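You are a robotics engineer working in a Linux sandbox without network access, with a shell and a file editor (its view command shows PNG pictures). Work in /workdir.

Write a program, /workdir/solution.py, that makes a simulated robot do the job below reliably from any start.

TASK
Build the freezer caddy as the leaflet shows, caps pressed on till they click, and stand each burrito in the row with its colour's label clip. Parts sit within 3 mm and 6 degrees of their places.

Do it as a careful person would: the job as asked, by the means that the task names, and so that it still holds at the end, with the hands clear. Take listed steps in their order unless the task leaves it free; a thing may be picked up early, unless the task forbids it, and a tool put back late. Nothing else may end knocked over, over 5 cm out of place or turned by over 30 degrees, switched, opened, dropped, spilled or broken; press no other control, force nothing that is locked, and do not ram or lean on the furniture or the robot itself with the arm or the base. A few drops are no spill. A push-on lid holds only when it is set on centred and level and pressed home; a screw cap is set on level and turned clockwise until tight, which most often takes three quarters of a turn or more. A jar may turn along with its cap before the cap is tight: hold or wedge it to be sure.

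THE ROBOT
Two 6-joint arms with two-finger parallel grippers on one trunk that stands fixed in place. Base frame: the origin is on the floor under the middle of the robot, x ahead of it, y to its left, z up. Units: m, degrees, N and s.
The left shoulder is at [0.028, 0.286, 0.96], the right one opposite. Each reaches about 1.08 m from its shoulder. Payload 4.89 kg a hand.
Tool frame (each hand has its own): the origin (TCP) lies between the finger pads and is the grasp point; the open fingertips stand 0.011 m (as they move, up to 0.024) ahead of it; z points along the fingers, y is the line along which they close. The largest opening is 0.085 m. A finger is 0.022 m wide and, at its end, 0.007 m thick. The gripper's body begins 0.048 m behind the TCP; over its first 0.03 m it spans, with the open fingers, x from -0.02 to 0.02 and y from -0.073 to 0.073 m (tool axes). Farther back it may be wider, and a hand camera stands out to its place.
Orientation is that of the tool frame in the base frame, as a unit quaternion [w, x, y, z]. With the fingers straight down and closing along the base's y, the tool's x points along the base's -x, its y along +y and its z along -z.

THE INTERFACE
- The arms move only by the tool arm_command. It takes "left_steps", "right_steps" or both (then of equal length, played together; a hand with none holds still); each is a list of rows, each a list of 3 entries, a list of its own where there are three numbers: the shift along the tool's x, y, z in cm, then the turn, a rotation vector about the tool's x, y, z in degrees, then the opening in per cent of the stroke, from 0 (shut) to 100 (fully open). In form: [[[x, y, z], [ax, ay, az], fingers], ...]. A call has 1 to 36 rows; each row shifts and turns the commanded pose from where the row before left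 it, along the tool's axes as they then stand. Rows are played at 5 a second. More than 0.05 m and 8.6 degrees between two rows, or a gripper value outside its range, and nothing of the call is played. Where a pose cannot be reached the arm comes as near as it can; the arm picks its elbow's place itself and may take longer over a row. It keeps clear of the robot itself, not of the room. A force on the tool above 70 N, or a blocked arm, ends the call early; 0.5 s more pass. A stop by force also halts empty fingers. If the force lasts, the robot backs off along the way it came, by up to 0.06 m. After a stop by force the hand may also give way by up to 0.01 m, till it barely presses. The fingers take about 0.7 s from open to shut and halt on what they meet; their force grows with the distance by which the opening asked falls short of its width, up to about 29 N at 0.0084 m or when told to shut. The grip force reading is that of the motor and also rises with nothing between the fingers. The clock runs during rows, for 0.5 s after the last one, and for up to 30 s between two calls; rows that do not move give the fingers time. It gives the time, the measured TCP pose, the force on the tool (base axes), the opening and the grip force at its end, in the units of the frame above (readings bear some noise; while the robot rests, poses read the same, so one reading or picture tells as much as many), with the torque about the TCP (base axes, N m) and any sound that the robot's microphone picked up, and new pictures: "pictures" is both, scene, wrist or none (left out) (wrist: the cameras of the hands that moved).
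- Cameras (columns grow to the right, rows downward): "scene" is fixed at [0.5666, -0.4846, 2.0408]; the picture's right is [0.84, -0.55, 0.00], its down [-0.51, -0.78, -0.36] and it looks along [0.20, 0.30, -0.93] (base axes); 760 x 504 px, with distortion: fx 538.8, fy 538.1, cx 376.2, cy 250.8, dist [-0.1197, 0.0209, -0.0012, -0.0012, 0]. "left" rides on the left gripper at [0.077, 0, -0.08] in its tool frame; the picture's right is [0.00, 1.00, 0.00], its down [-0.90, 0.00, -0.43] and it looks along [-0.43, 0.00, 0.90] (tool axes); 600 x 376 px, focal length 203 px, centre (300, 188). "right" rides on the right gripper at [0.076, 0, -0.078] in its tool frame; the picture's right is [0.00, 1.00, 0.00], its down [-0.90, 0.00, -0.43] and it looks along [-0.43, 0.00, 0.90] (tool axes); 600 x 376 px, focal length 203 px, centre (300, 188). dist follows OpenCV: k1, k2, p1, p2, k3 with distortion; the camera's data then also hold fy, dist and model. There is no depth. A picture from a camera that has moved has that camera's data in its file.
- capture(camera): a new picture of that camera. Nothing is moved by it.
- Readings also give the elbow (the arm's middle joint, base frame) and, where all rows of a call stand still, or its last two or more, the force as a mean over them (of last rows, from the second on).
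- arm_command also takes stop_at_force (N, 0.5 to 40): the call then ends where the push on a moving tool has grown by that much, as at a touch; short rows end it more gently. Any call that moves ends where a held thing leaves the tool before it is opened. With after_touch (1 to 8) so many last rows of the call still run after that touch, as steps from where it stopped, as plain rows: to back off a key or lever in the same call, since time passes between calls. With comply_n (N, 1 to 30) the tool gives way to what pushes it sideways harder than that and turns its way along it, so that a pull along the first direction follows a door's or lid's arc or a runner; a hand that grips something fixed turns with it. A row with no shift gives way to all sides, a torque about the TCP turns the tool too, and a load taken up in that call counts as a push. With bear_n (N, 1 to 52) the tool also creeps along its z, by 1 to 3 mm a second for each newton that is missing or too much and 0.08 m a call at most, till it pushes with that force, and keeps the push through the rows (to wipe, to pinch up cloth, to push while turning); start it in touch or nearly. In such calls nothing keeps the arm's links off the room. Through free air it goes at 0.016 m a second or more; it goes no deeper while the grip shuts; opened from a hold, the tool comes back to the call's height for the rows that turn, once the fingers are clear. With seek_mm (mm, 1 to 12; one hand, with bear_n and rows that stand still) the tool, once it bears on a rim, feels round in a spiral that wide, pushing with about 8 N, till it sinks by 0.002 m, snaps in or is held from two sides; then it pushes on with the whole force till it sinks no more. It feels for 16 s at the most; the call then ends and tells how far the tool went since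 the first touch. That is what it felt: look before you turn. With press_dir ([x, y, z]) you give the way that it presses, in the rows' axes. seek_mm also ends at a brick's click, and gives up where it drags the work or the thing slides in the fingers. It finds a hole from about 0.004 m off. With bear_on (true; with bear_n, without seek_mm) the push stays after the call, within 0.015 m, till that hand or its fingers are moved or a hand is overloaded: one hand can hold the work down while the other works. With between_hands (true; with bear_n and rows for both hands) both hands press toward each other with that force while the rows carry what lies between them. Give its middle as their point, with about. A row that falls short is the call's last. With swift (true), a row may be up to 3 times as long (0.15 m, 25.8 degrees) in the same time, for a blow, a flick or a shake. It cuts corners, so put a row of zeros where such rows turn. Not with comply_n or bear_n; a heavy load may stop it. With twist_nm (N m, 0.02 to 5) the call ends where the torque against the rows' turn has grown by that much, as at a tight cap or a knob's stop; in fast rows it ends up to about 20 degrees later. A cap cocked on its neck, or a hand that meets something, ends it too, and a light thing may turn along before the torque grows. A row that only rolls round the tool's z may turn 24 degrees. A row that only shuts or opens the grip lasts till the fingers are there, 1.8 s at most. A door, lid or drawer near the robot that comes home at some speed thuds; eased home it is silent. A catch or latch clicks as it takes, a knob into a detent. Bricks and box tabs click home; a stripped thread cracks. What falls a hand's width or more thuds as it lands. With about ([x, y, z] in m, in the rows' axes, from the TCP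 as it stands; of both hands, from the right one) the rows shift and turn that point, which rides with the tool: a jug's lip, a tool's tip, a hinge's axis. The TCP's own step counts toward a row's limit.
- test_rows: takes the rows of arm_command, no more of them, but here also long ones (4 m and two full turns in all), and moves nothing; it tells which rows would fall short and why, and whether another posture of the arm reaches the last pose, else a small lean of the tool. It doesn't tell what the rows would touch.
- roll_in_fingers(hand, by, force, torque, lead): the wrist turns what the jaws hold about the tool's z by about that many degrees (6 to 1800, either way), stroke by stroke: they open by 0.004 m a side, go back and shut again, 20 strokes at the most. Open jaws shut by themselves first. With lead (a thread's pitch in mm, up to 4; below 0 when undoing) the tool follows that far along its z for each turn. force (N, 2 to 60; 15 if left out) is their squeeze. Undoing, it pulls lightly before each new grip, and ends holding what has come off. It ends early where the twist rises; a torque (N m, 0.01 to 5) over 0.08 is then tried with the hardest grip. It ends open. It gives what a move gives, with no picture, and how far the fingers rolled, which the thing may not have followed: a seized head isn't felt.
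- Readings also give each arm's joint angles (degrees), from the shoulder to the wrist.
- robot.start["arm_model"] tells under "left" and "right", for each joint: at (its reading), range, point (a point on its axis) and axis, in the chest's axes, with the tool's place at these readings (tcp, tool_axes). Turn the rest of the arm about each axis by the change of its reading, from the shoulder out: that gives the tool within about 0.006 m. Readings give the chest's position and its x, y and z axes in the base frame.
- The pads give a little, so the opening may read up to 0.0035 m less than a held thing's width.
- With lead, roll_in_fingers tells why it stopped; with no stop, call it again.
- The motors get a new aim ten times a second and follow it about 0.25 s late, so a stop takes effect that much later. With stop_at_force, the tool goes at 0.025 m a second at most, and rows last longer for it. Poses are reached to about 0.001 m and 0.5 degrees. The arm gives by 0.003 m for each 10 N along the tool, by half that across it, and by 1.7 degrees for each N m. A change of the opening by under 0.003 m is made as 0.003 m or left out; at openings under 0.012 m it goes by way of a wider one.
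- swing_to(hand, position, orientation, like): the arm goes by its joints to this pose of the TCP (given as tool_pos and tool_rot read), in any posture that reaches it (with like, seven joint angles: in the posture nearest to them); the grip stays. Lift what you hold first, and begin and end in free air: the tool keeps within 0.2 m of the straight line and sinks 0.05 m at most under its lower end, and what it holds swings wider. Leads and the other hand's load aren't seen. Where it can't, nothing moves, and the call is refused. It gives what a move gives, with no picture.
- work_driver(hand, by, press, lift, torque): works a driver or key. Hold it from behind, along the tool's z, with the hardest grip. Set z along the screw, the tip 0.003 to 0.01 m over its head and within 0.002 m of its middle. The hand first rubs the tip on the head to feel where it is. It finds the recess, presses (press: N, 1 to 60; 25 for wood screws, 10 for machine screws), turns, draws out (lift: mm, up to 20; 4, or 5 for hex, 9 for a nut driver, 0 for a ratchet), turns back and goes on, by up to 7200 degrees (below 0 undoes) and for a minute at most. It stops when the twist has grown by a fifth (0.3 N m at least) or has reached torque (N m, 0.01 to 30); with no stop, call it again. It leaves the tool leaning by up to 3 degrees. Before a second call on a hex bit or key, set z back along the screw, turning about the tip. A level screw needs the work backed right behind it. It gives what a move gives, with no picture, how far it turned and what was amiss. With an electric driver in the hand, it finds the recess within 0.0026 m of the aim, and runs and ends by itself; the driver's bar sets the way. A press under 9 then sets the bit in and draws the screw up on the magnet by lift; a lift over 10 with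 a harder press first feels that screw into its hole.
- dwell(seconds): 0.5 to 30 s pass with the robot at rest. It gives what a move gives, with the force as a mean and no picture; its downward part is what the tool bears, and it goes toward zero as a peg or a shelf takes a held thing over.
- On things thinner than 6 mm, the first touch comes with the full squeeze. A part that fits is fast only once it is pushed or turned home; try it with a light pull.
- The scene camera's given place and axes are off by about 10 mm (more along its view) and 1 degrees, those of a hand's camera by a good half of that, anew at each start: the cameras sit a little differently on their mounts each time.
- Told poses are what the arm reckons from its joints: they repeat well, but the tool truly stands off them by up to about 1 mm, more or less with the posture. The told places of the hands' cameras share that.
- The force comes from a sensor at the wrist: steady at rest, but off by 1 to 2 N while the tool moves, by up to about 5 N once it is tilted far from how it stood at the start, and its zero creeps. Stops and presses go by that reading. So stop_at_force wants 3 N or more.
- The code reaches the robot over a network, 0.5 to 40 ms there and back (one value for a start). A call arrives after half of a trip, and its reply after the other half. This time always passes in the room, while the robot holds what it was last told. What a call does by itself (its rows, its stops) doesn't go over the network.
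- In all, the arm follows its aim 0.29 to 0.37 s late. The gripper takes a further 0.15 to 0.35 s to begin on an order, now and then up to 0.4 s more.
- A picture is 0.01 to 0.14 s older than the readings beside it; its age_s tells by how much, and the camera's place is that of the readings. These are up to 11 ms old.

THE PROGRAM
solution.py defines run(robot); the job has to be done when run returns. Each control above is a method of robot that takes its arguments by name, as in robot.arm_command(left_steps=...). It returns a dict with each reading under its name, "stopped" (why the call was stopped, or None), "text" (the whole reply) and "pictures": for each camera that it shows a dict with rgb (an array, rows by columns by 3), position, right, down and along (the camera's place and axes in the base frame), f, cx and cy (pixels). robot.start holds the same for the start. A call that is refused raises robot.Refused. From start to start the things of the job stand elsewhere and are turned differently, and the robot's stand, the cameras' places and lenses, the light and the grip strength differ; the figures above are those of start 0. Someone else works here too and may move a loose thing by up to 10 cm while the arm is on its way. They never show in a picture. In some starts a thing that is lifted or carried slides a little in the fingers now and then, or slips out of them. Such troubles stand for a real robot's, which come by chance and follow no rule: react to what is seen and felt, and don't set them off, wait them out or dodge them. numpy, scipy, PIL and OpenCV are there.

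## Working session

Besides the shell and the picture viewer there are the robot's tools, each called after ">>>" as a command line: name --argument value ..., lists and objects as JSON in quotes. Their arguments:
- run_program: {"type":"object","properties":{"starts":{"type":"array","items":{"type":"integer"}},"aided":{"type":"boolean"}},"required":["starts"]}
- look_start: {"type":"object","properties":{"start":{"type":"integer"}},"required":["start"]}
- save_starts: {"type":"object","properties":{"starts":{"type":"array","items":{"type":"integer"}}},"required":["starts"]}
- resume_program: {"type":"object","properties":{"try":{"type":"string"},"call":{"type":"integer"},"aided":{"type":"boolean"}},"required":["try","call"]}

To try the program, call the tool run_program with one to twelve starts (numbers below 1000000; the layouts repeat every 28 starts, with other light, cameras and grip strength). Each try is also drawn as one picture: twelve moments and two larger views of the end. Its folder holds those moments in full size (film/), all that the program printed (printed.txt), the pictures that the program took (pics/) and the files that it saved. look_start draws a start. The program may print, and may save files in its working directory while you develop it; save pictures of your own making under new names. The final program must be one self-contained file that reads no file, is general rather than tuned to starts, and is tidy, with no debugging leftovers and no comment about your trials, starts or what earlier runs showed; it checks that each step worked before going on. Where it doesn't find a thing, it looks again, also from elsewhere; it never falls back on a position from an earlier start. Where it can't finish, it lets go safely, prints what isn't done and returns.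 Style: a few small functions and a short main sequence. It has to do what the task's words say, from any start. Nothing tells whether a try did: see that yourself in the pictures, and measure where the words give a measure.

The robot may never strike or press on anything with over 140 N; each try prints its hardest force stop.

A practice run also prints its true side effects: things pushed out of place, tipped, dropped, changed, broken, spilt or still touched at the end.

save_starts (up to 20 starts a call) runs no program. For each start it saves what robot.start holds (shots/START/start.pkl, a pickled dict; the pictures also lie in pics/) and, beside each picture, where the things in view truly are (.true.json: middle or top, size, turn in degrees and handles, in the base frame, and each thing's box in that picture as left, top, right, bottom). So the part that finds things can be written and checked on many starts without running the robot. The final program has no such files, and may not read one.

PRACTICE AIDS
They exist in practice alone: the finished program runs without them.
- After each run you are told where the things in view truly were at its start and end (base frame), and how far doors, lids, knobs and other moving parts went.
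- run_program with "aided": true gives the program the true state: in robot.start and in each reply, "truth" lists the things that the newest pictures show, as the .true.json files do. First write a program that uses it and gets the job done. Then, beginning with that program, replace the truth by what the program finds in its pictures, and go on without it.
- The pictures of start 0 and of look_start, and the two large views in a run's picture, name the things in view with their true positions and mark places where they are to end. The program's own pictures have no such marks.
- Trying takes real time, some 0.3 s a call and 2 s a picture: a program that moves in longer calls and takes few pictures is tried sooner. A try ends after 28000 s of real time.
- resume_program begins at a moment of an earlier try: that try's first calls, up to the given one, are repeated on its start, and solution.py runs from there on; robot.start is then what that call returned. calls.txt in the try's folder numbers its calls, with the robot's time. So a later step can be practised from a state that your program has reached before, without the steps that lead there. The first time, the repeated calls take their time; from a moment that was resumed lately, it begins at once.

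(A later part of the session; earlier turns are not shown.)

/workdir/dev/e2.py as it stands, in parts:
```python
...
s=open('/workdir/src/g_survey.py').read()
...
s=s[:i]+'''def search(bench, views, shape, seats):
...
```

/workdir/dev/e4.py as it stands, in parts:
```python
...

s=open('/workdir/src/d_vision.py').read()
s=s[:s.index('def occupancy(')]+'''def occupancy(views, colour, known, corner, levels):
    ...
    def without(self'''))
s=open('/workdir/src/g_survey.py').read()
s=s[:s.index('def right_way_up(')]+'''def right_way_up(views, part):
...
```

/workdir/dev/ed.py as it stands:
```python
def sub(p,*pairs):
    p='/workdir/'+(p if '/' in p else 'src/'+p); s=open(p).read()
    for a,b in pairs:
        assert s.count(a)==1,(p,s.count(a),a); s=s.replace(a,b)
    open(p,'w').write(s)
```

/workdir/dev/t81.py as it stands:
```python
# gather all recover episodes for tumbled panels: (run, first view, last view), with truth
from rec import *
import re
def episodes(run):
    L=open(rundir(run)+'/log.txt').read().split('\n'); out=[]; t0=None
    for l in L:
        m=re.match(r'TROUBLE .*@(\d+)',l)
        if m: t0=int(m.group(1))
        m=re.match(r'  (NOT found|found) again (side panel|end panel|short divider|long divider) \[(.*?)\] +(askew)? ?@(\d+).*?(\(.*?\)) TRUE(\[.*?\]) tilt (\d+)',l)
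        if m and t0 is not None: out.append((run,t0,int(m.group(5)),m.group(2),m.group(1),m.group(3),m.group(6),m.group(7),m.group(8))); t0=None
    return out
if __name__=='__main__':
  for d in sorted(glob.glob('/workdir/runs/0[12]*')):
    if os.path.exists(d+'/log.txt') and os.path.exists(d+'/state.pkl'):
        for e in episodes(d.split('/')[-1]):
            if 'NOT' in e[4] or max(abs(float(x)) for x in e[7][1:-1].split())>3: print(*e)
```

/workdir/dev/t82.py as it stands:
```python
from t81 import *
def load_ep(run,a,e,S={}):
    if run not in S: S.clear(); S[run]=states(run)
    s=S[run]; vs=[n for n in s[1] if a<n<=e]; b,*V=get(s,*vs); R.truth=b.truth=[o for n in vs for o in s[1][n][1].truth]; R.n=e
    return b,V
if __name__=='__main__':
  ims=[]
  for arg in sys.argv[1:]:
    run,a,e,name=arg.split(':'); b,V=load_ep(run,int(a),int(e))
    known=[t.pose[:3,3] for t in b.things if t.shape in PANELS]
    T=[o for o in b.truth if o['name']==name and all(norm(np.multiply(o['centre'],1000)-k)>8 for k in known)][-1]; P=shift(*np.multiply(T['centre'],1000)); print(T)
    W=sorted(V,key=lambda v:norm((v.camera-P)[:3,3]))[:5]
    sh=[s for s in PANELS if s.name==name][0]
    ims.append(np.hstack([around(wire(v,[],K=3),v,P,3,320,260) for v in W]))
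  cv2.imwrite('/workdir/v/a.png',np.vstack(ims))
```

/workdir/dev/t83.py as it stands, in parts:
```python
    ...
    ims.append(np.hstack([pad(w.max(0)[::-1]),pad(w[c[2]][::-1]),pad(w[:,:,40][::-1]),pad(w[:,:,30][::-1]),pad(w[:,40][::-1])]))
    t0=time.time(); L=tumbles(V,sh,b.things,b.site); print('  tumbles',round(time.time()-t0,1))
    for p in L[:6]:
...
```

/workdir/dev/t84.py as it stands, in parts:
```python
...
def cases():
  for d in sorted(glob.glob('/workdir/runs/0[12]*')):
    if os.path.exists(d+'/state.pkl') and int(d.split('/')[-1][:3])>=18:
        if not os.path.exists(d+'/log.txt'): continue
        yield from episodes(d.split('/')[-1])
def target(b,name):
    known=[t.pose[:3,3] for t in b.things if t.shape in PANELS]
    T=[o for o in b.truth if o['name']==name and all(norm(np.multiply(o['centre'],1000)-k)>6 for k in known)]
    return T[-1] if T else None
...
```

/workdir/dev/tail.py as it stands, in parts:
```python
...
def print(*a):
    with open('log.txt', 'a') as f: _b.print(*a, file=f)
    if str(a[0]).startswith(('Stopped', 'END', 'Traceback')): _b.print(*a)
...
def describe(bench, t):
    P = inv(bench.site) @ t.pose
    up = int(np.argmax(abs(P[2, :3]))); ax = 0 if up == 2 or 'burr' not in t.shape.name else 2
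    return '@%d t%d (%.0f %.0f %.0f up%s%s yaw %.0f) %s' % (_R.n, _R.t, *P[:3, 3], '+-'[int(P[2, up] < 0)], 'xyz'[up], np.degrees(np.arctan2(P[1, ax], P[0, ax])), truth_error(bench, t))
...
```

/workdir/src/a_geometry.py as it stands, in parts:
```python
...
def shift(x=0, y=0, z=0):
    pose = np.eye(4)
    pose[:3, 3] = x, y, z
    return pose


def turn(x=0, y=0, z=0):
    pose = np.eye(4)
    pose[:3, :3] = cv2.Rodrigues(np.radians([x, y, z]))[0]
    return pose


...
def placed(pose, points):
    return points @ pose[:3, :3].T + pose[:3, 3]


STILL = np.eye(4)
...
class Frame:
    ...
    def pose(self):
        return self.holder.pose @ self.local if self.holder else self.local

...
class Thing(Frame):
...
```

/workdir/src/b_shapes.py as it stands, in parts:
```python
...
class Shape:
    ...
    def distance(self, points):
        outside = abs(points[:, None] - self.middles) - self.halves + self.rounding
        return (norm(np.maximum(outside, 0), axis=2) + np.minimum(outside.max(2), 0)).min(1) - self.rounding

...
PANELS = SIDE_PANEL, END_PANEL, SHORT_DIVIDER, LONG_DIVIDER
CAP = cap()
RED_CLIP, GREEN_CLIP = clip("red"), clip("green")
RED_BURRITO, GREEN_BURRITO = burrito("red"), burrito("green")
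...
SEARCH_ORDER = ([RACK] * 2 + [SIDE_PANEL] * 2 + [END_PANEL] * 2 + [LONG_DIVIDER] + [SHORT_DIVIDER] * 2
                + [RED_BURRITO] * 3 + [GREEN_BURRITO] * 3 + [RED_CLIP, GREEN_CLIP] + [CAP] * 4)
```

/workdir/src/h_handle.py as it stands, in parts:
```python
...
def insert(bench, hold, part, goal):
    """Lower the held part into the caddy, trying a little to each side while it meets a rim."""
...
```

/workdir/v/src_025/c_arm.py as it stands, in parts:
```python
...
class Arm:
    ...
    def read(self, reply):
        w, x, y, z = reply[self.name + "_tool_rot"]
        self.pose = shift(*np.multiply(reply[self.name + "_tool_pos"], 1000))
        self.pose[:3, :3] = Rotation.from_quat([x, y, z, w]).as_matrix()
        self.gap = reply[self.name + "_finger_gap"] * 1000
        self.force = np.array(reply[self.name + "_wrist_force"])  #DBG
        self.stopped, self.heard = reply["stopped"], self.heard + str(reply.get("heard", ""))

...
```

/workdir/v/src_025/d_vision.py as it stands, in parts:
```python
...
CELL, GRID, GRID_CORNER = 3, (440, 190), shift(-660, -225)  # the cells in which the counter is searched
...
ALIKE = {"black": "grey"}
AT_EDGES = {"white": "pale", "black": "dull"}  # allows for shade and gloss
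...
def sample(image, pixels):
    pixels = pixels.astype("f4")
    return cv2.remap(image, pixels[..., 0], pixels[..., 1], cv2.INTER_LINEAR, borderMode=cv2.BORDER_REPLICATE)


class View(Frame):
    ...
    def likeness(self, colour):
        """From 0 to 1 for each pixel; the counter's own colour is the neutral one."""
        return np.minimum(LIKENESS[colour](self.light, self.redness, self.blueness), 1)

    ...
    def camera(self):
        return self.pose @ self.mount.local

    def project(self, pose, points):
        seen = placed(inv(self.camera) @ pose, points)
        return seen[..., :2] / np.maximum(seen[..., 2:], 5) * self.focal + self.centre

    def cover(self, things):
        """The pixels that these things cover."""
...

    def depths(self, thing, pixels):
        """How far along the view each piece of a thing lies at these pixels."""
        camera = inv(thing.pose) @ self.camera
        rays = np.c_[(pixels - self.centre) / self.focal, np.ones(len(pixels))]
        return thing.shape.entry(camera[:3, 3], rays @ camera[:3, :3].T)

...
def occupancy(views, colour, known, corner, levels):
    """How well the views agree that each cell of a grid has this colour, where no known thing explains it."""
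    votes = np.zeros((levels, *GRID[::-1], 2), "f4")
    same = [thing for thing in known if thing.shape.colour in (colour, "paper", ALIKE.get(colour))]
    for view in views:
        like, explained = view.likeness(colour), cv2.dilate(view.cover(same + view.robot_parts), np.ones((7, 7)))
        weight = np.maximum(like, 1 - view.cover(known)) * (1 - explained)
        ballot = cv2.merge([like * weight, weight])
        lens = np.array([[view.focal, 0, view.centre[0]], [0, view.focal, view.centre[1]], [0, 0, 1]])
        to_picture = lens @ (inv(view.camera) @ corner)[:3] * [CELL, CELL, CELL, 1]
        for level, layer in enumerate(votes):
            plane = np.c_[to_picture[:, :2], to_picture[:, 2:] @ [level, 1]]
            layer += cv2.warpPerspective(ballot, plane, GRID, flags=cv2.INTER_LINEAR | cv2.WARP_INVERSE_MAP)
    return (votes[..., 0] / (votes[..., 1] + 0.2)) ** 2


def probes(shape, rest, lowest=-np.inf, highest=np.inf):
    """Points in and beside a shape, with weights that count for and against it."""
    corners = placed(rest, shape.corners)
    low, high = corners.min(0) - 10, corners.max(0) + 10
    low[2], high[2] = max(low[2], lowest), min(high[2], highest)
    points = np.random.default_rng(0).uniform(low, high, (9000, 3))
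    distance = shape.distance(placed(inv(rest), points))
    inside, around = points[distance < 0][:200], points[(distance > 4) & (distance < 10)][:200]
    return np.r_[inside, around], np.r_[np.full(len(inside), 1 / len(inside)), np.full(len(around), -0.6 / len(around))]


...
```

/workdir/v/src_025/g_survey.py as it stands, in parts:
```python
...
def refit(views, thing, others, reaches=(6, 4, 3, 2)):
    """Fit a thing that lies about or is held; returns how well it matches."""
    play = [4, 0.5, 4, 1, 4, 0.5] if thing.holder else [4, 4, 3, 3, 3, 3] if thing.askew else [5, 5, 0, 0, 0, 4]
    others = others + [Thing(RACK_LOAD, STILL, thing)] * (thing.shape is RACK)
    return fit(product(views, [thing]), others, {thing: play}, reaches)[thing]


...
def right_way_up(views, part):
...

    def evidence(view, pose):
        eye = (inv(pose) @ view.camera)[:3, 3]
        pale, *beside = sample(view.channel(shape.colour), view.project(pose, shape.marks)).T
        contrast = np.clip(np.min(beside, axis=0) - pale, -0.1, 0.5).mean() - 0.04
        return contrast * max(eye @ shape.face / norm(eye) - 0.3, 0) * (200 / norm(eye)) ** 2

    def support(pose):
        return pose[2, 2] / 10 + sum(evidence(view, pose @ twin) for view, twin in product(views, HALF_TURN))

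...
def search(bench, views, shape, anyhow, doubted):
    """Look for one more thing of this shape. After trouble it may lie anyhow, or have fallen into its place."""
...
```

```bash
cd /workdir && cat > v/n1.py <<'E'
def evidence(view, colour, known):
    """For each pixel, what it is worth that a new thing of this colour shows there, and the depth of what is known."""
    same = [thing for thing in known if thing.shape.colour in (colour, "paper", ALIKE.get(colour))]
    like, explained = view.likeness(colour), cv2.dilate(view.cover(same + view.robot_parts), np.ones((7, 7)))
    worth = np.pad((like * (2 - explained) - 1)[1:-1, 1:-1], 1)
    pixels = np.mgrid[:view.size[1]:4, :view.size[0]:4][::-1].transpose(1, 2, 0) + 1.5
    depth = np.min([view.depths(thing, pixels.reshape(-1, 2)).min(1) for thing in known + view.robot_parts], axis=0)
    return cv2.merge([worth, cv2.resize(np.minimum(depth, 2000).reshape(pixels.shape[:2]).astype("f4"), view.size)])

def tumbles(views, shape, known, site):
    corner, random = site @ GRID_CORNER, np.random.default_rng(len(views))
    promise = gaussian_filter(occupancy(views, shape.colour, known, corner, 55).T, min(shape.radius / 12, 4))
    peaks = np.argwhere((promise == maximum_filter(promise, 13)) & (promise > promise.max() / 4))
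    peaks = sorted(peaks, key=lambda cell: -promise[tuple(cell)])[:4]
    points, weights = probes(shape, STILL)
    points, faces = points[weights > 0][:NP], 1 / np.ptp(shape.corners, axis=0)
    pictures = [evidence(view, shape.colour, known) for view in views]

    def score(poses, middle):
        total = 0
        for view, picture in zip(views, pictures):
            seen = inv(view.camera) @ poses
            spots = points @ seen[:, :3, :3].transpose(0, 2, 1) + seen[:, None, :3, 3]
            worth, depth = cv2.split(sample(picture, spots[..., :2] / np.maximum(spots[..., 2:], 5) * view.focal + view.centre))
            ray = (seen[:, None, :3, 3] @ seen[:, :3, :3])[:, 0]
            area = abs(ray) @ faces / np.maximum(norm(ray, axis=1), 100) ** 3 * norm(middle - view.camera[:3, 3]) ** 2
            total += area * (worth * (spots[..., 2] < depth + 6)).mean(1)
        return total

    found, scale = [], np.repeat([shape.radius / 5 + 3, 1], 3)
    for cell in peaks * 5:
        best = np.r_[cell * CELL, 0, 0, 0]
        for size in [1.5] + list(np.geomspace(0.6, 0.03, NI)):
            tries = best + random.normal(size=(400 if size > 1 else 100, 6)) * size * scale
            poses = np.tile(STILL, (len(tries), 1, 1))
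            poses[:, :3, :3], poses[:, :3, 3] = Rotation.from_rotvec(tries[:, 3:]).as_matrix(), tries[:, :3]
            scores = score(corner @ poses, placed(corner, cell * CELL))
            best = tries[scores.argmax()]
        found.append((scores.max(), corner @ poses[scores.argmax()]))
    global SC; SC=sorted([f[0] for f in found])[::-1]
    return [pose for _, pose in sorted(found, key=lambda pair: -pair[0])[:12]]
NP=100; NI=14
E
sed -i 's#^ims=\[\]#ims=[]; exec(open("/workdir/v/n1.py").read(),off.__dict__); tumbles=off.tumbles#; s#round(time.time()-t0,1))$#round(time.time()-t0,1),np.round(off.SC[:6],2))#' dev/t83.py
cd v; OMP_NUM_THREADS=1 python ../dev/t83.py "024_start59:51:84:side panel" "027_start14:53:87:side panel" "027_start22:607:643:short divider" "027_start9:755:791:short divider" "027_start19:507:542:short divider" "019_start18:407:442:short divider" "018_start5:52:86:side panel" "018_start7:234:267:long divider" 2>&1 | cut -c1-100
```

```text
[ WARN:0@71.374] global loadsave.cpp:1063 imwrite_ Unsupported depth image for selected encoder is f
024_start59:51:84:side panel 14 [161  78  13] 0.9720293 1.3387854099273682
  tumbles 4.1 [0.85 0.78 0.77 0.73 0.63]
    [ 5. -7. -6.] [ 0.03  0.86 -0.51] -> 0.79 [ 0. -0. -1.] 0.4 [0.85 0.78 0.77 0.73 0.63]
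    [ 1. -4. -6.] [ 0.05 -0.8   0.6 ] -> 0.81 [ 0. -0. -1.] 0.4 [0.85 0.78 0.77 0.73 0.63]
    [  3. -10.  -7.] [-0.01 -0.82  0.57] -> 0.81 [ 0. -0. -1.] 0.4 [0.85 0.78 0.77 0.73 0.63]
    [ 1. -3.  1.] [-0.03  0.87 -0.5 ] -> 0.78 [ 0. -0. -0.] 0.4 [0.85 0.78 0.77 0.73 0.63]
    [ 11.   3. -13.] [-0.05 -0.05  1.  ] -> 0.4 [ 14.   4. -23.] 0.5 [0.85 0.78 0.77 0.73 0.63]
027_start14:53:87:side panel 14 [160  78  11] 0.9699266 1.1429455280303955
  tumbles 4.8 [0.96 0.91 0.9  0.9  0.9  0.77]
    [ -8.  -6. -21.] [ 0.01  0.84 -0.54] -> 0.9 [-1. -1. -1.] 0.4 [0.96 0.91 0.9  0.9  0.9  0.77]
    [ 8. -5.  1.] [ 0.02  0.74 -0.67] -> 0.89 [-0. -1.  1.] 0.4 [0.96 0.91 0.9  0.9  0.9  0.77]
    [ 6. -9.  6.] [-0.02  0.81 -0.59] -> 0.9 [-1. -1.  1.] 0.4 [0.96 0.91 0.9  0.9  0.9  0.77]
    [  6. -10.   4.] [-0.04  0.8  -0.6 ] -> 0.89 [-1. -1.  1.] 0.4 [0.96 0.91 0.9  0.9  0.9  0.77]
    [ 3. -3.  3.] [-0.01 -0.79  0.61] -> 0.9 [-1. -1.  1.] 0.3 [0.96 0.91 0.9  0.9  0.9  0.77]
    [ 8. -0. -4.] [ 0.02 -0.29  0.96] -> 0.89 [-0. -1.  0.] 0.4 [0.96 0.91 0.9  0.9  0.9  0.77]
027_start22:607:643:short divider 14 [271  75  11] 0.9646046 1.0308067798614502
  tumbles 5.2 [0.66 0.53 0.52 0.51 0.47 0.46]
    [0. 2. 1.] [-0.28  0.92 -0.27] -> 0.73 [-6.  8.  0.] 0.4 [0.66 0.53 0.52 0.51 0.47 0.46]
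    [ -7.  17. -15.] [ 0.17 -0.95  0.25] -> 0.55 [ 0.  0. -0.] 0.3 [0.66 0.53 0.52 0.51 0.47 0.46]
    [-16.  26.  -8.] [-0.14  0.98 -0.16] -> 0.32 [-20.  32. -11.] 0.4 [0.66 0.53 0.52 0.51 0.47 0.46
    [-19.  29. -21.] [-0.13  0.97 -0.18] -> 0.37 [-16.  29. -15.] 0.4 [0.66 0.53 0.52 0.51 0.47 0.46
    [-2.  5.  9.] [ 0.23 -0.94  0.26] -> 0.92 [-0.  0.  2.] 0.4 [0.66 0.53 0.52 0.51 0.47 0.46]
    [-18.  15. -26.] [-0.2   0.94 -0.26] -> 0.39 [-18.  11. -28.] 0.3 [0.66 0.53 0.52 0.51 0.47 0.46
027_start9:755:791:short divider 14 [237  77  27] 0.967295 1.3593425750732422
  tumbles 5.7 [0.38 0.38 0.38 0.38 0.37 0.37]
    [   6. -403.  -22.] [0.99 0.01 0.11] -> 0.24 [  -6. -408.  -23.] 0.3 [0.38 0.38 0.38 0.38 0.37 0
    [   5. -388.  -15.] [0.99 0.07 0.09] -> 0.15 [   5. -393.  -14.] 0.2 [0.38 0.38 0.38 0.38 0.37 0
    [  17. -361.   -4.] [1.   0.01 0.01] -> 0.16 [  17. -370.    3.] 0.2 [0.38 0.38 0.38 0.38 0.37 0
    [   2. -385.  -14.] [1.   0.01 0.09] -> 0.18 [  -6. -390.   -7.] 0.2 [0.38 0.38 0.38 0.38 0.37 0
    [  14. -383.  -11.] [-0.99  0.14 -0.02] -> 0.18 [  20. -392.  -12.] 0.2 [0.38 0.38 0.38 0.38 0.3
    [  25. -400.  -23.] [-0.99 -0.05 -0.15] -> 0.14 [  23. -395.  -17.] 0.2 [0.38 0.38 0.38 0.38 0.3
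027_start19:507:542:short divider 14 [258  84  16] 0.96116877 1.0464394092559814
  tumbles 5.6 [0.83 0.76 0.76 0.73 0.73 0.61]
    [ 5.  3. -1.] [-0.76  0.22 -0.61] -> 0.55 [-1.  0.  1.] 0.5 [0.83 0.76 0.76 0.73 0.73 0.61]
    [ 1.  7. -3.] [-0.83  0.26 -0.49] -> 0.91 [-1.  0.  0.] 0.5 [0.83 0.76 0.76 0.73 0.73 0.61]
    [ 1.  7. -3.] [-0.83  0.23 -0.51] -> 0.91 [-1.  0.  0.] 0.4 [0.83 0.76 0.76 0.73 0.73 0.61]
    [-4.  8. 10.] [ 0.79 -0.19  0.58] -> 0.6 [-4.  6.  8.] 0.4 [0.83 0.76 0.76 0.73 0.73 0.61]
    [-4.  9.  9.] [ 0.79 -0.26  0.56] -> 0.6 [-4.  6.  8.] 0.5 [0.83 0.76 0.76 0.73 0.73 0.61]
    [-134. -228.    2.] [ 0.66  0.7  -0.28] -> 0.23 [-131. -233.    3.] 0.2 [0.83 0.76 0.76 0.73 0.7
019_start18:407:442:short divider 14 [261  77  17] 0.9646046 1.2091872692108154
  tumbles 5.9 [1.19 1.04 1.01 0.81 0.73 0.72]
    [-1. -1. -2.] [-0.02 -0.85  0.53] -> 0.86 [-1. -1.  0.] 0.5 [1.19 1.04 1.01 0.81 0.73 0.72]
    [ 2.  5. 10.] [ 0.04 -0.83  0.55] -> 0.51 [3. 6. 8.] 0.5 [1.19 1.04 1.01 0.81 0.73 0.72]
    [ 1.  6. -3.] [ 0.01  0.9  -0.43] -> 0.85 [-1. -1.  0.] 0.5 [1.19 1.04 1.01 0.81 0.73 0.72]
    [-1. -1. -0.] [ 0.02 -0.85  0.53] -> 0.86 [-1. -1.  0.] 0.5 [1.19 1.04 1.01 0.81 0.73 0.72]
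    [ 15.  14. -12.] [ 0.08 -0.29  0.95] -> 0.22 [  3.   6. -13.] 0.5 [1.19 1.04 1.01 0.81 0.73 0.72
    [5. 8. 8.] [ 1.   -0.04  0.08] -> 0.27 [3. 7. 6.] 0.4 [1.19 1.04 1.01 0.81 0.73 0.72]
018_start5:52:86:side panel 14 [209 125   1] 0.97184485 0.9908757209777832
  tumbles 4.8 [1.66 1.59 1.55 1.54 1.53 1.47]
    [-18.  -3.  -3.] [ 0.04  0.35 -0.93] -> 0.94 [-16.  -6.  -1.] 0.4 [1.66 1.59 1.55 1.54 1.53 1.47
    [-19.  -9.  -3.] [ 0.   -0.47  0.88] -> 0.53 [-13.  -5.  -2.] 0.4 [1.66 1.59 1.55 1.54 1.53 1.47
    [-1. -1.  2.] [0.01 0.02 1.  ] -> 0.95 [ 1. -0.  0.] 0.3 [1.66 1.59 1.55 1.54 1.53 1.47]
    [ 1. -1. -1.] [-0.03  0.    1.  ] -> 0.95 [ 1. -0.  0.] 0.3 [1.66 1.59 1.55 1.54 1.53 1.47]
    [-1. -1.  2.] [ 0.    0.06 -1.  ] -> 0.96 [ 1. -1.  0.] 0.3 [1.66 1.59 1.55 1.54 1.53 1.47]
    [-9. -6.  1.] [-0.   -0.2  -0.98] -> 0.96 [ 1. -0. -0.] 0.4 [1.66 1.59 1.55 1.54 1.53 1.47]
018_start7:234:267:long divider 14 [233 104  10] 0.9674819 1.1613590717315674
  tumbles 5.8 [0.2  0.19 0.18 0.17 0.17 0.17]
    [ -65. -605.  -16.] [-0.81  0.43 -0.39] -> 0.25 [ -62. -607.  -13.] 0.2 [0.2  0.19 0.18 0.17 0.1
    [ -73. -569.  -14.] [ 0.92 -0.1   0.38] -> 0.16 [ -74. -569.  -11.] 0.2 [0.2  0.19 0.18 0.17 0.1
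    [ -63. -587.   -4.] [0.86 0.3  0.41] -> 0.17 [ -60. -586.   -6.] 0.2 [0.2  0.19 0.18 0.17 0.17 0
    [  20. -673.   -4.] [-0.77  0.27 -0.58] -> 0.18 [  13. -676.   -2.] 0.2 [0.2  0.19 0.18 0.17 0.1
    [ -71. -413.   18.] [-0.92 -0.38 -0.05] -> 0.2 [ -77. -409.   15.] 0.3 [0.2  0.19 0.18 0.17 0.17
    [ -71. -412.   16.] [-0.92 -0.38 -0.05] -> 0.2 [ -76. -411.   13.] 0.3 [0.2  0.19 0.18 0.17 0.17
```

```bash
cd /workdir && cat > dev/t85.py <<'E'
from t82 import *
exec(open("/workdir/v/n1.py").read(),off.__dict__)
rows=[]
for arg in sys.argv[1:]:
    run,a,e,name=arg.split(':'); b,V=load_ep(run,int(a),int(e)); sh=[s for s in PANELS if s.name==name][0]
    for W in (V[:7],V[7:14]):
      rows.append(np.hstack([cv2.resize(v.raw[::-1,::-1,::-1],(285,179),interpolation=3) for v in W]))
      rows.append(np.hstack([cv2.resize(cv2.cvtColor((off.evidence(v,sh.colour,b.things)[::-1,::-1,0]*127+128).astype('u1'),8),(285,179),interpolation=3) for v in W]))
cv2.imwrite('/workdir/v/a.png',np.vstack(rows))
E
cd v; OMP_NUM_THREADS=1 python ../dev/t85.py  "027_start9:755:791:short divider" "018_start7:234:267:long divider"
```

```text
(no output)
```

View /workdir/v/a.png

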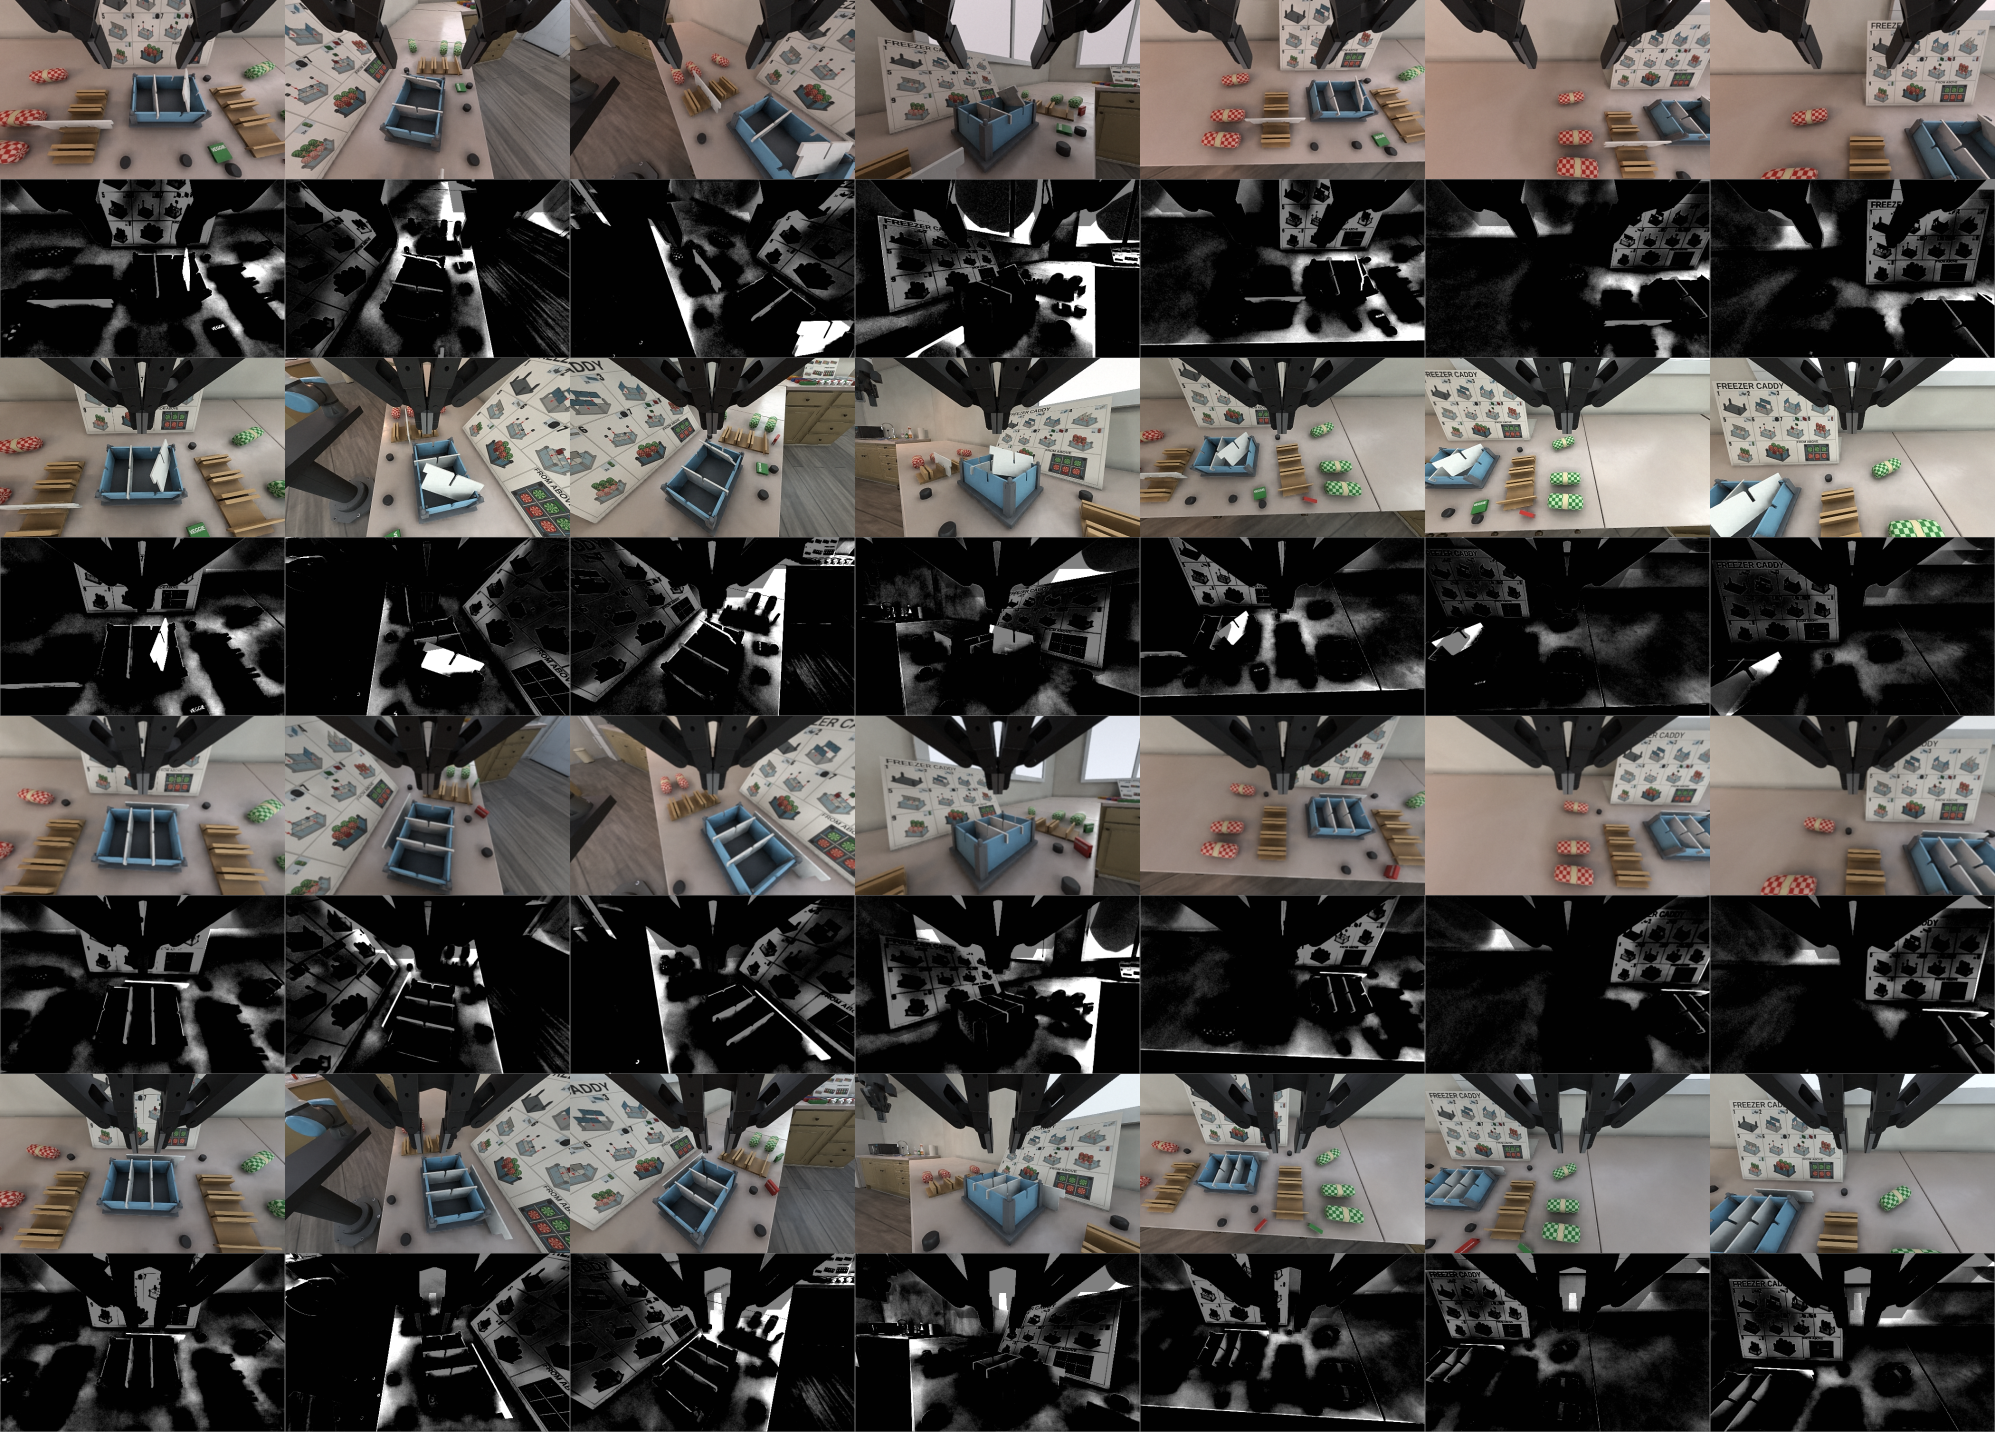

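```bash
cd /workdir && python - <<'E'
import sys; sys.path.insert(0,'dev')
from ed import sub
sub('v/n1.py',("    worth = np.pad((like * (2 - explained) - 1)[1:-1, 1:-1], 1)\n",
"    unlike = (1 - like) * (1 - 0.75 * view.likeness(AT_EDGES.get(colour, colour)))\n    worth = np.pad((like * (1 - explained) - unlike)[1:-1, 1:-1], 1)\n"),
("""    for cell in peaks * 5:
        best""","""    for cell in peaks * 6:
        best"""),
("    return [pose for _, pose in sorted(found, key=lambda pair: -pair[0])[:12]]",
"    return [pose for i in range(len(peaks)) for _, pose in sorted(found[i::len(peaks)], key=lambda pair: -pair[0])[:4]]"))
E
cd v; export OMP_NUM_THREADS=1; (timeout 1500 python ../dev/t84.py 0 n1.py > o0.txt 2>&1 &) ; (timeout 1500 python ../dev/t84.py 1 n1.py > o1.txt 2>&1 &); sleep 575; cat o0.txt o1.txt
```

```text
018_start5:52 86 side panel tilt 90 err 16.6 m 0.96 t 13 BAD
027_start22:677 713 short divider tilt 19 err 38.6 m 0.38 t 15 BAD
34 of 36 time 438
018_start11:269 304 short divider tilt 3 err 1.1 m 0.00 t 14 
018_start11:377 408 long divider tilt 0 err -1.0 m 0.00 t 13 BAD
018_start7:56 90 side panel tilt 0 err 0.9 m 0.00 t 10 
018_start7:234 267 long divider tilt 0 err -1.0 m 0.00 t 15 BAD
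018_start7:267 301 long divider tilt 0 err -1.0 m 0.00 t 16 BAD
018_start7:316 350 long divider tilt 0 err -1.0 m 0.00 t 15 BAD
018_start7:365 399 long divider tilt 0 err -1.0 m 0.00 t 15 BAD
018_start7:424 455 long divider tilt 0 err 606.5 m 0.52 t 16 BAD
019_start11:269 304 short divider tilt 0 err 0.5 m 0.00 t 14 
019_start11:332 367 short divider tilt 81 err 1.1 m 0.51 t 15 
019_start11:655 688 short divider tilt 101 err 0.6 m 0.52 t 15 
019_start11:751 786 short divider tilt 101 err 1.2 m 0.57 t 14 
019_start7:59 93 side panel tilt 0 err 0.7 m 0.00 t 11 
```

```bash
cd /workdir/v; sleep 120; tail -n +14 o1.txt; OMP_NUM_THREADS=1 python ../dev/t83.py "027_start22:677:713:short divider" "018_start11:377:408:long divider" "018_start7:234:267:long divider" 2>&1 | cut -c1-100
```

```text
027_start9:791 825 short divider tilt 35 err -1.0 m 0.00 t 16 BAD
027_start9:825 861 short divider tilt 35 err -1.0 m 0.00 t 16 BAD
027_start9:939 975 long divider tilt 60 err -1.0 m 0.00 t 17 BAD
44 of 53 time 674
[ WARN:0@28.784] global loadsave.cpp:1063 imwrite_ Unsupported depth image for selected encoder is f
027_start22:677:713:short divider 14 [271  75  11] 0.96333426 1.2282347679138184
  tumbles 6.3 [0.65 0.65 0.59 0.59 0.57 0.54]
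    [-50.  13. -20.] [-0.07 -0.29  0.95] -> 0.19 [-52.  11. -14.] 0.4 [0.65 0.65 0.59 0.59 0.57 0.54
    [-50.  13. -23.] [-0.09 -0.2   0.97] -> 0.16 [-52.  12. -15.] 0.4 [0.65 0.65 0.59 0.59 0.57 0.54
    [-8. 16. -6.] [ 0.02 -0.94  0.33] -> 0.4 [-12.  18.  -9.] 0.4 [0.65 0.65 0.59 0.59 0.57 0.54]
    [ -6.  24. -28.] [-0.15  0.34  0.93] -> 0.77 [ 10.  17. -34.] 0.3 [0.65 0.65 0.59 0.59 0.57 0.54
    [-115. -147.  -25.] [-0.3   0.2   0.93] -> 0.23 [-112. -154.  -25.] 0.2 [0.65 0.65 0.59 0.59 0.5
    [-110. -187.    1.] [ 0.24  0.72 -0.65] -> 0.25 [-103. -198.    7.] 0.2 [0.65 0.65 0.59 0.59 0.5
018_start11:377:408:long divider 14 [376  69  13] 0.92439353 1.3507590293884277
  tumbles 6.3 [0.37 0.37 0.35 0.33 0.32 0.26]
    [ -29. -133.    8.] [-0.9  -0.26  0.36] -> 0.2 [ -32. -122.   -2.] 0.3 [0.37 0.37 0.35 0.33 0.32
    [ -34. -122.   27.] [-0.86 -0.35  0.38] -> 0.19 [ -41. -126.   24.] 0.2 [0.37 0.37 0.35 0.33 0.3
    [ -22. -119.   34.] [0.95 0.24 0.21] -> 0.06 [ -21. -117.   32.] 0.2 [0.37 0.37 0.35 0.33 0.32 0
    [ -38. -126.   12.] [-1.   -0.05  0.08] -> 0.07 [ -40. -122.    9.] 0.2 [0.37 0.37 0.35 0.33 0.3
    [ 64. 643.  19.] [-0.27  0.73 -0.63] -> 0.41 [ 69. 637.  18.] 0.2 [0.37 0.37 0.35 0.33 0.32 0.26
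    [ 17. 681. -38.] [ 0.41 -0.87  0.28] -> 0.81 [ 17. 683. -39.] 0.2 [0.37 0.37 0.35 0.33 0.32 0.26
018_start7:234:267:long divider 14 [233 104  10] 0.9674819 1.1671397686004639
  tumbles 6.3 [0.34 0.33 0.32 0.31 0.29 0.28]
    [ -79. -546.   -4.] [ 0.98 -0.16  0.07] -> 0.15 [ -75. -546.   -5.] 0.2 [0.34 0.33 0.32 0.31 0.2
    [ -12. -565.    6.] [0.99 0.07 0.08] -> 0.06 [ -19. -569.   10.] 0.3 [0.34 0.33 0.32 0.31 0.29 0
    [ -80. -546.  -11.] [-0.91  0.34  0.23] -> 0.19 [ -81. -548.   -7.] 0.2 [0.34 0.33 0.32 0.31 0.2
    [ -71. -555.   10.] [ 0.61 -0.55 -0.57] -> 0.13 [ -75. -557.   12.] 0.2 [0.34 0.33 0.32 0.31 0.2
    [ -75. -334.   50.] [0.96 0.06 0.27] -> 0.12 [ -78. -328.   60.] 0.3 [0.34 0.33 0.32 0.31 0.29 0
    [ -67. -382.   31.] [ 1.    0.02 -0.08] -> 0.09 [ -61. -383.   26.] 0.3 [0.34 0.33 0.32 0.31 0.2
```

```bash
cd /workdir && sed -i 's/    global SC; SC=/    global SC,SCORE,PK; SCORE=score; PK=[placed(corner,c*CELL) for c in peaks]; SC=/' v/n1.py && cat > dev/t86.py <<'E'
from t84 import *
exec(open('/workdir/v/n1.py').read(),off.__dict__); off.print=lambda *a:None
for run,eps,name in (('027_start9',[(755,791),(791,825),(825,861)],'short divider'),('027_start22',[(607,643),(643,677),(677,713)],'short divider')):
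    true=None; sh=[s for s in PANELS if s.name==name][0]
    for a,e in eps:
        b,V=load_ep(run,a,e); L=off.tumbles(V,sh,b.things,b.site); T=np.multiply(target(b,name)['centre'],1000)
        Ts=[Thing(sh,p) for p in L]; M=[refit(V,t,b.things,(12,8,6,4,3,2)) for t in Ts]
        if true is None: true=min(Ts,key=lambda t:norm(t.pose[:3,3]-T)).pose
        print(run,a,'true score',off.SCORE(true[None],T).round(2),'match',round(refit(V,Thing(sh,true),b.things),2),'found',np.round(off.SC[:4],2),'peaks',[(p-T).round() for p in off.PK],'n good',sum(norm(t.pose[:3,3]-T)<4 for t in Ts))
E
cd v; OMP_NUM_THREADS=1 python ../dev/t86.py
```

```text
027_start9 755 true score [0.37] match 0.74 found [0.55 0.5  0.48 0.47] peaks [array([-17.,   9., -19.]), array([ 34.,  15., -25.]), array([  33., -339.,   -4.]), array([ -26., -361.,   -4.])] n good 1
027_start9 791 true score [0.3] match 0.75 found [1.34 1.31 1.31 1.26] peaks [array([-17.,   9., -25.]), array([-12.,  33., -82.]), array([  56., -618.,  -82.]), array([  60., -498.,  -82.])] n good 0
027_start9 825 true score [0.37] match 0.78 found [0.54 0.52 0.52 0.51] peaks [array([-16.,   6., -13.]), array([ -3.,  35., -82.]), array([ 60.,  33., -82.]), array([-113., -209.,  -82.])] n good 0
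027_start22 607 true score [0.61] match 0.58 found [0.84 0.63 0.63 0.57] peaks [array([-12.,  39., -34.]), array([-17.,   3.,  32.]), array([ -49., -256.,   47.]), array([-113., -204.,  -34.])] n good 5
027_start22 643 true score [0.59] match 0.57 found [1.12 1.11 1.08 1.02] peaks [array([-13.,  61., -34.]), array([  41., -517.,   23.]), array([  67., -509.,  -34.]), array([-112., -198.,  -34.])] n good 2
027_start22 677 true score [0.47] match 0.69 found [0.65 0.65 0.59 0.59] peaks [array([ -7.,  22., -34.]), array([-112., -201.,  -34.]), array([-183.,   10.,  -34.]), array([-217.,  106.,  -34.])] n good 0
```

```bash
cd /workdir && python - <<'E'
import sys; sys.path.insert(0,'dev')
from ed import sub
sub('v/n1.py',("""    points, weights = probes(shape, STILL)
    points, faces = points[weights > 0][:NP], 1 / np.ptp(shape.corners, axis=0)
""","""    points = random.uniform(-SCL, SCL, (NP, 3)) * shape.corners.max(0)
    points = points[abs(shape.distance(points) - 0.5) > 0.5]
    inside, faces = shape.distance(points) < 0, 1 / shape.corners.max(0)
    weights = np.where(inside, 1 / inside.sum(), -AW / (~inside).sum())
"""),("(worth * (spots[..., 2] < depth + 6)).mean(1)","((worth * (spots[..., 2] < depth + 6)) @ weights)"),("NP=100; NI=14","NP=400; NI=14; SCL=1.25; AW=float(os.environ.get('AW',0.6))"))
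E
cd v; export OMP_NUM_THREADS=1; AW=0.5 python ../dev/t86.py > o0.txt & AW=0.9 python ../dev/t86.py > o1.txt; wait; cut -c1-100,190- o0.txt o1.txt
```

```text
027_start9 755 true score [1.28] match 0.73 found [1.91 1.91 1.83 1.82] peaks [array([-17.,   9., -1])] n good 3
027_start9 791 true score [1.27] match 0.75 found [2.39 2.26 2.21 2.21] peaks [array([-17.,   9., -2])] n good 1
027_start9 825 true score [0.95] match 0.78 found [2.43 1.48 1.42 1.34] peaks [array([-16.,   6., -1 n good 2
027_start22 607 true score [1.82] match 0.93 found [2.38 2.37 2.37 2.36] peaks [array([-12.,  39., -.])] n good 5
027_start22 643 true score [1.73] match 0.87 found [2.31 2.29 2.28 2.05] peaks [array([-13.,  61., --34.])] n good 1
027_start22 677 true score [1.39] match 0.9 found [1.73 1.65 1.64 1.63] peaks [array([ -7.,  22., -334.])] n good 0
027_start9 755 true score [1.8] match 0.73 found [2.84 2.78 2.52 2.5 ] peaks [array([-17.,   9., -19)] n good 2
027_start9 791 true score [1.88] match 0.75 found [3.96 3.65 2.71 2.7 ] peaks [array([-17.,   9., -2])] n good 2
027_start9 825 true score [1.22] match 0.78 found [3.44 3.11 2.44 2.28] peaks [array([-16.,   6., -1 n good 0
027_start22 607 true score [1.96] match 0.2 found [3.43 3.41 3.33 3.29] peaks [array([-12.,  39., -3])] n good 0
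027_start22 643 true score [1.83] match 0.2 found [3.03 2.93 2.89 2.86] peaks [array([-13.,  61., -334.])] n good 1
027_start22 677 true score [1.84] match 0.22 found [3.15 2.96 2.94 2.93] peaks [array([ -7.,  22., --34.])] n good 0
```

```bash
cd /workdir && cp -r src v/src_027 && python - <<'E'
import sys; sys.path.insert(0,'dev')
from ed import sub
s=open('src/d_vision.py').read()
i=s.index('def tumbles(')
s=s[:i]+'''def evidence(view, colour, known):
    """For each pixel, how much it speaks for a further thing of this colour, and the depth of what is known there."""
    like = view.likeness(colour)
    unlike = (1 - like) * (1 - 0.75 * view.likeness(AT_EDGES.get(colour, colour)))
    worth = np.pad((like * view.unexplained(colour, known) - unlike)[1:-1, 1:-1], 1)
    pixels = np.dstack(np.meshgrid(*(np.arange(1.5, size, 4) for size in view.size)))
    depth = np.hstack([view.depths(thing, pixels.reshape(-1, 2)) for thing in known + view.robot_parts]).min(1)
    return cv2.merge([worth, cv2.resize(np.minimum(depth, 2000).reshape(len(pixels), -1).astype("f4"), view.size)])


def coverage(views, shape, known):
    """A function that tells for many poses near a spot how much of its colour a shape would account for."""
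    points, weights = probes(shape, STILL)
    points, faces = points[weights > 0][:100], 1 / np.ptp(shape.corners, axis=0)

    def covered(view, picture, poses, spot):
        seen = inv(view.camera) @ poses
        inner = points @ seen[:, :3, :3].transpose(0, 2, 1) + seen[:, None, :3, 3]
        worth, depth = cv2.split(sample(picture, view.project(STILL, placed(view.camera, inner))))
        rays = (seen[:, None, :3, 3] @ seen[:, :3, :3])[:, 0]
        area = abs(rays) @ faces / np.maximum(norm(rays, axis=1), 100) ** 3 * norm(spot - view.camera[:3, 3]) ** 2
        return area * (worth * (inner[..., 2] < depth + 6)).mean(1)

    pictures = {view: evidence(view, shape.colour, known) for view in views}
    return lambda poses, spot: sum(covered(view, picture, poses, spot) for view, picture in pictures.items())


def climb(score, spot, spread, random):
    """The best pose near a spot that ever finer random trials arrive at."""
    best = np.r_[spot, 0, 0, 0]
    for size in [1.5, *np.geomspace(0.6, 0.03, 14)]:
        tries = best + random.normal(size=(400 if size > 1 else 100, 6)) * size * np.repeat([spread, 1], 3)
        poses = np.tile(STILL, (len(tries), 1, 1))
        poses[:, :3, :3], poses[:, :3, 3] = Rotation.from_rotvec(tries[:, 3:]).as_matrix(), tries[:, :3]
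        best = tries[score(poses, spot).argmax()]
    return shift(*best[:3]) @ turn(*np.degrees(best[3:]))


def tumbles(views, shape, known, site):
    """Poses of any kind in which a shape fits the colours well, round each place where its colour gathers."""
    corner, random = site @ GRID_CORNER, np.random.default_rng(len(views))
    promise = gaussian_filter(occupancy(views, shape.colour, known, corner, 55).T, min(shape.radius / 12, 4))
    peaks = np.argwhere((promise == maximum_filter(promise, 13)) & (promise > promise.max() / 4))
    score = coverage(views, shape, known)
    for cell in sorted(peaks, key=lambda cell: -promise[tuple(cell)])[:4]:
        spot = placed(corner, cell * CELL)
        poses = np.array([climb(score, spot, shape.radius / 5 + 3, random) for _ in range(7)])
        yield from poses[np.argsort(-score(poses, spot))[:5]]
'''
open('src/d_vision.py','w').write(s)
sub('d_vision.py',("""    same = [thing for thing in known if thing.shape.colour in (colour, "paper", ALIKE.get(colour))]
    for view in views:
        like, explained = view.likeness(colour), cv2.dilate(view.cover(same + view.robot_parts), np.ones((7, 7)))
        weight = np.maximum(like, 1 - view.cover(known)) * (1 - explained)
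""","""    for view in views:
        like = view.likeness(colour)
        weight = np.maximum(like, 1 - view.cover(known)) * view.unexplained(colour, known)
"""),
("""    def depths(self, thing, pixels):""",'''    def unexplained(self, colour, known):
        """The pixels at which no known thing could show this colour."""
        same = [thing for thing in known if thing.shape.colour in (colour, "paper", ALIKE.get(colour))]
        return 1 - cv2.dilate(self.cover(same + self.robot_parts), np.ones((7, 7)))

    def depths(self, thing, pixels):'''),
("""    def evidence(view, pose):""" if False else "def probes(","def probes("))
sub('g_survey.py',("    def evidence(view, pose):","    def marked(view, pose):"),("sum(evidence(view, pose @ twin)","sum(marked(view, pose @ twin)"))
E
cat > dev/t87.py <<'E'
# regression of search() for clips and burritos; arg 2: 'old' uses the former tumbles
from t82 import *
import re
if len(sys.argv)>2: s=open('/workdir/v/src_027/d_vision.py').read(); exec(s[s.index('def tumbles('):],off.__dict__)
off.print=lambda *a:None; ok=n=0; NAMES={s.name:s for s in (RED_CLIP,GREEN_CLIP,RED_BURRITO,GREEN_BURRITO,CAP)}
for d in sorted(glob.glob('/workdir/runs/0[12]*')):
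    run=d.split('/')[-1]
    if not (os.path.exists(d+'/state.pkl') and os.path.exists(d+'/log.txt') and 18<=int(run[:3])<27): continue
    t0=None
    for l in open(d+'/log.txt'):
        m=re.match(r'TROUBLE .*@(\d+)',l)
        if m: t0=int(m.group(1))
        m=re.match(r'  (NOT found|found) again (\w+ clip|\w+ burrito|cap) \[(.*?)\] +(askew)? ?@(\d+)',l)
        if m and t0 is not None and (m.group(4) or 'NOT' in m.group(1)):
            a,t0=t0,None; b,V=load_ep(run,a,int(m.group(5))); sh=NAMES[m.group(2)]
            if sum(t.shape is sh for t in b.things)>=SEARCH_ORDER.count(sh): continue
            k=len(b.things); off.search(b,V,sh,True,[]); f=b.things[k:]
            print(run,a,sh.name,'m %.2f'%refit(V,f[0],b.things) if f and not f[0].holder else 'seated' if f else 'NONE',off.describe(b,f[0])[8:] if f else '',flush=True)
E
cd v; export OMP_NUM_THREADS=1; timeout 570 python ../dev/t87.py 0 old > o0.txt 2>&1 & timeout 570 python ../dev/t87.py 0 > o1.txt 2>&1; wait; cut -c1-130 o0.txt; echo; cut -c1-130 o1.txt
```

```text
018_start0 478 red burrito m 0.59 (-148 -86 37 up+y yaw 22) TRUE[-0.2  0.4 -0.3] tilt 109
018_start0 559 red burrito m 0.69 (-288 -47 39 up-y yaw 179) TRUE[-1.  -0.1  0.7] tilt 65
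018_start18 431 cap m 0.68 (-64 -92 12 up+y yaw 136) 
018_start5 745 cap seated (82 63 82 up+z yaw 0) 
018_start5 891 red clip m 0.92 (-4 -53 30 up+z yaw 1) TRUE[-0.3  0.2 -1.3] tilt 0
018_start7 715 red burrito m 0.61 (9 18 90 up-y yaw 55) TRUE[-0.   0.3 -0.6] tilt 106
019_start19 838 cap m 0.72 (158 -11 8 up-z yaw -99) 
019_start19 1134 green clip NONE 
019_start19 1166 green clip NONE 
019_start19 1215 green clip NONE 
019_start5 499 cap seated (83 62 82 up+z yaw 1) 
019_start5 602 green clip m 0.57 (411 -33 57 up+y yaw 163) TRUE[-11.3   1.9   2.3] tilt 0
019_start5 656 green clip m 0.60 (413 -31 68 up+y yaw -90) TRUE[-13.4   0.   -8.5] tilt 0
019_start5 707 green clip NONE 
019_start5 859 green clip m 0.91 (447 -35 5 up+y yaw 2) TRUE[-0.1 -1.9  0. ] tilt 90
019_start7 280 cap NONE 
019_start7 314 cap NONE 
019_start7 360 cap m 0.94 (-219 110 8 up+z yaw 64) 
019_start7 475 cap NONE 
019_start7 510 cap m 0.35 (-649 -182 144 up-y yaw -174) 
019_start7 553 cap NONE 

018_start0 478 red burrito m 0.59 (-148 -86 37 up+y yaw -158) TRUE[-0.2  0.3 -0.2] tilt 109
018_start0 559 red burrito m 0.71 (-288 -47 39 up+y yaw -0) TRUE[-0.9 -0.2  0.8] tilt 65
018_start18 431 cap m 0.68 (-64 -92 12 up+y yaw 136) 
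018_start5 745 cap seated (82 63 82 up+z yaw 0) 
018_start5 891 red clip m 0.92 (-4 -53 30 up+z yaw 1) TRUE[-0.3  0.2 -1.3] tilt 0
018_start7 715 red burrito m 0.61 (9 18 90 up+y yaw 55) TRUE[-0.3  0.6 -0.7] tilt 106
019_start19 838 cap m 0.81 (158 -12 10 up-z yaw 165) 
019_start19 1134 green clip NONE 
019_start19 1166 green clip NONE 
019_start19 1215 green clip NONE 
019_start5 499 cap seated (83 62 82 up+z yaw 1) 
019_start5 602 green clip m 0.82 (398 -30 58 up+z yaw -106) TRUE[ 0.9 -1.1  0.5] tilt 0
019_start5 656 green clip m 0.45 (408 -27 55 up+z yaw 123) TRUE[-9.1 -4.5  3.6] tilt 0
019_start5 707 green clip m 0.96 (400 -31 58 up+z yaw -104) TRUE[-0.7 -0.5  1. ] tilt 0
019_start5 859 green clip m 0.91 (447 -35 5 up+y yaw 2) TRUE[-0.1 -1.9  0. ] tilt 90
019_start7 280 cap m 0.59 (-635 -176 174 up+z yaw 65) 
019_start7 314 cap NONE 
019_start7 360 cap m 0.94 (-219 110 8 up+z yaw 64) 
019_start7 475 cap NONE 
019_start7 510 cap NONE 
019_start7 553 cap NONE 
```

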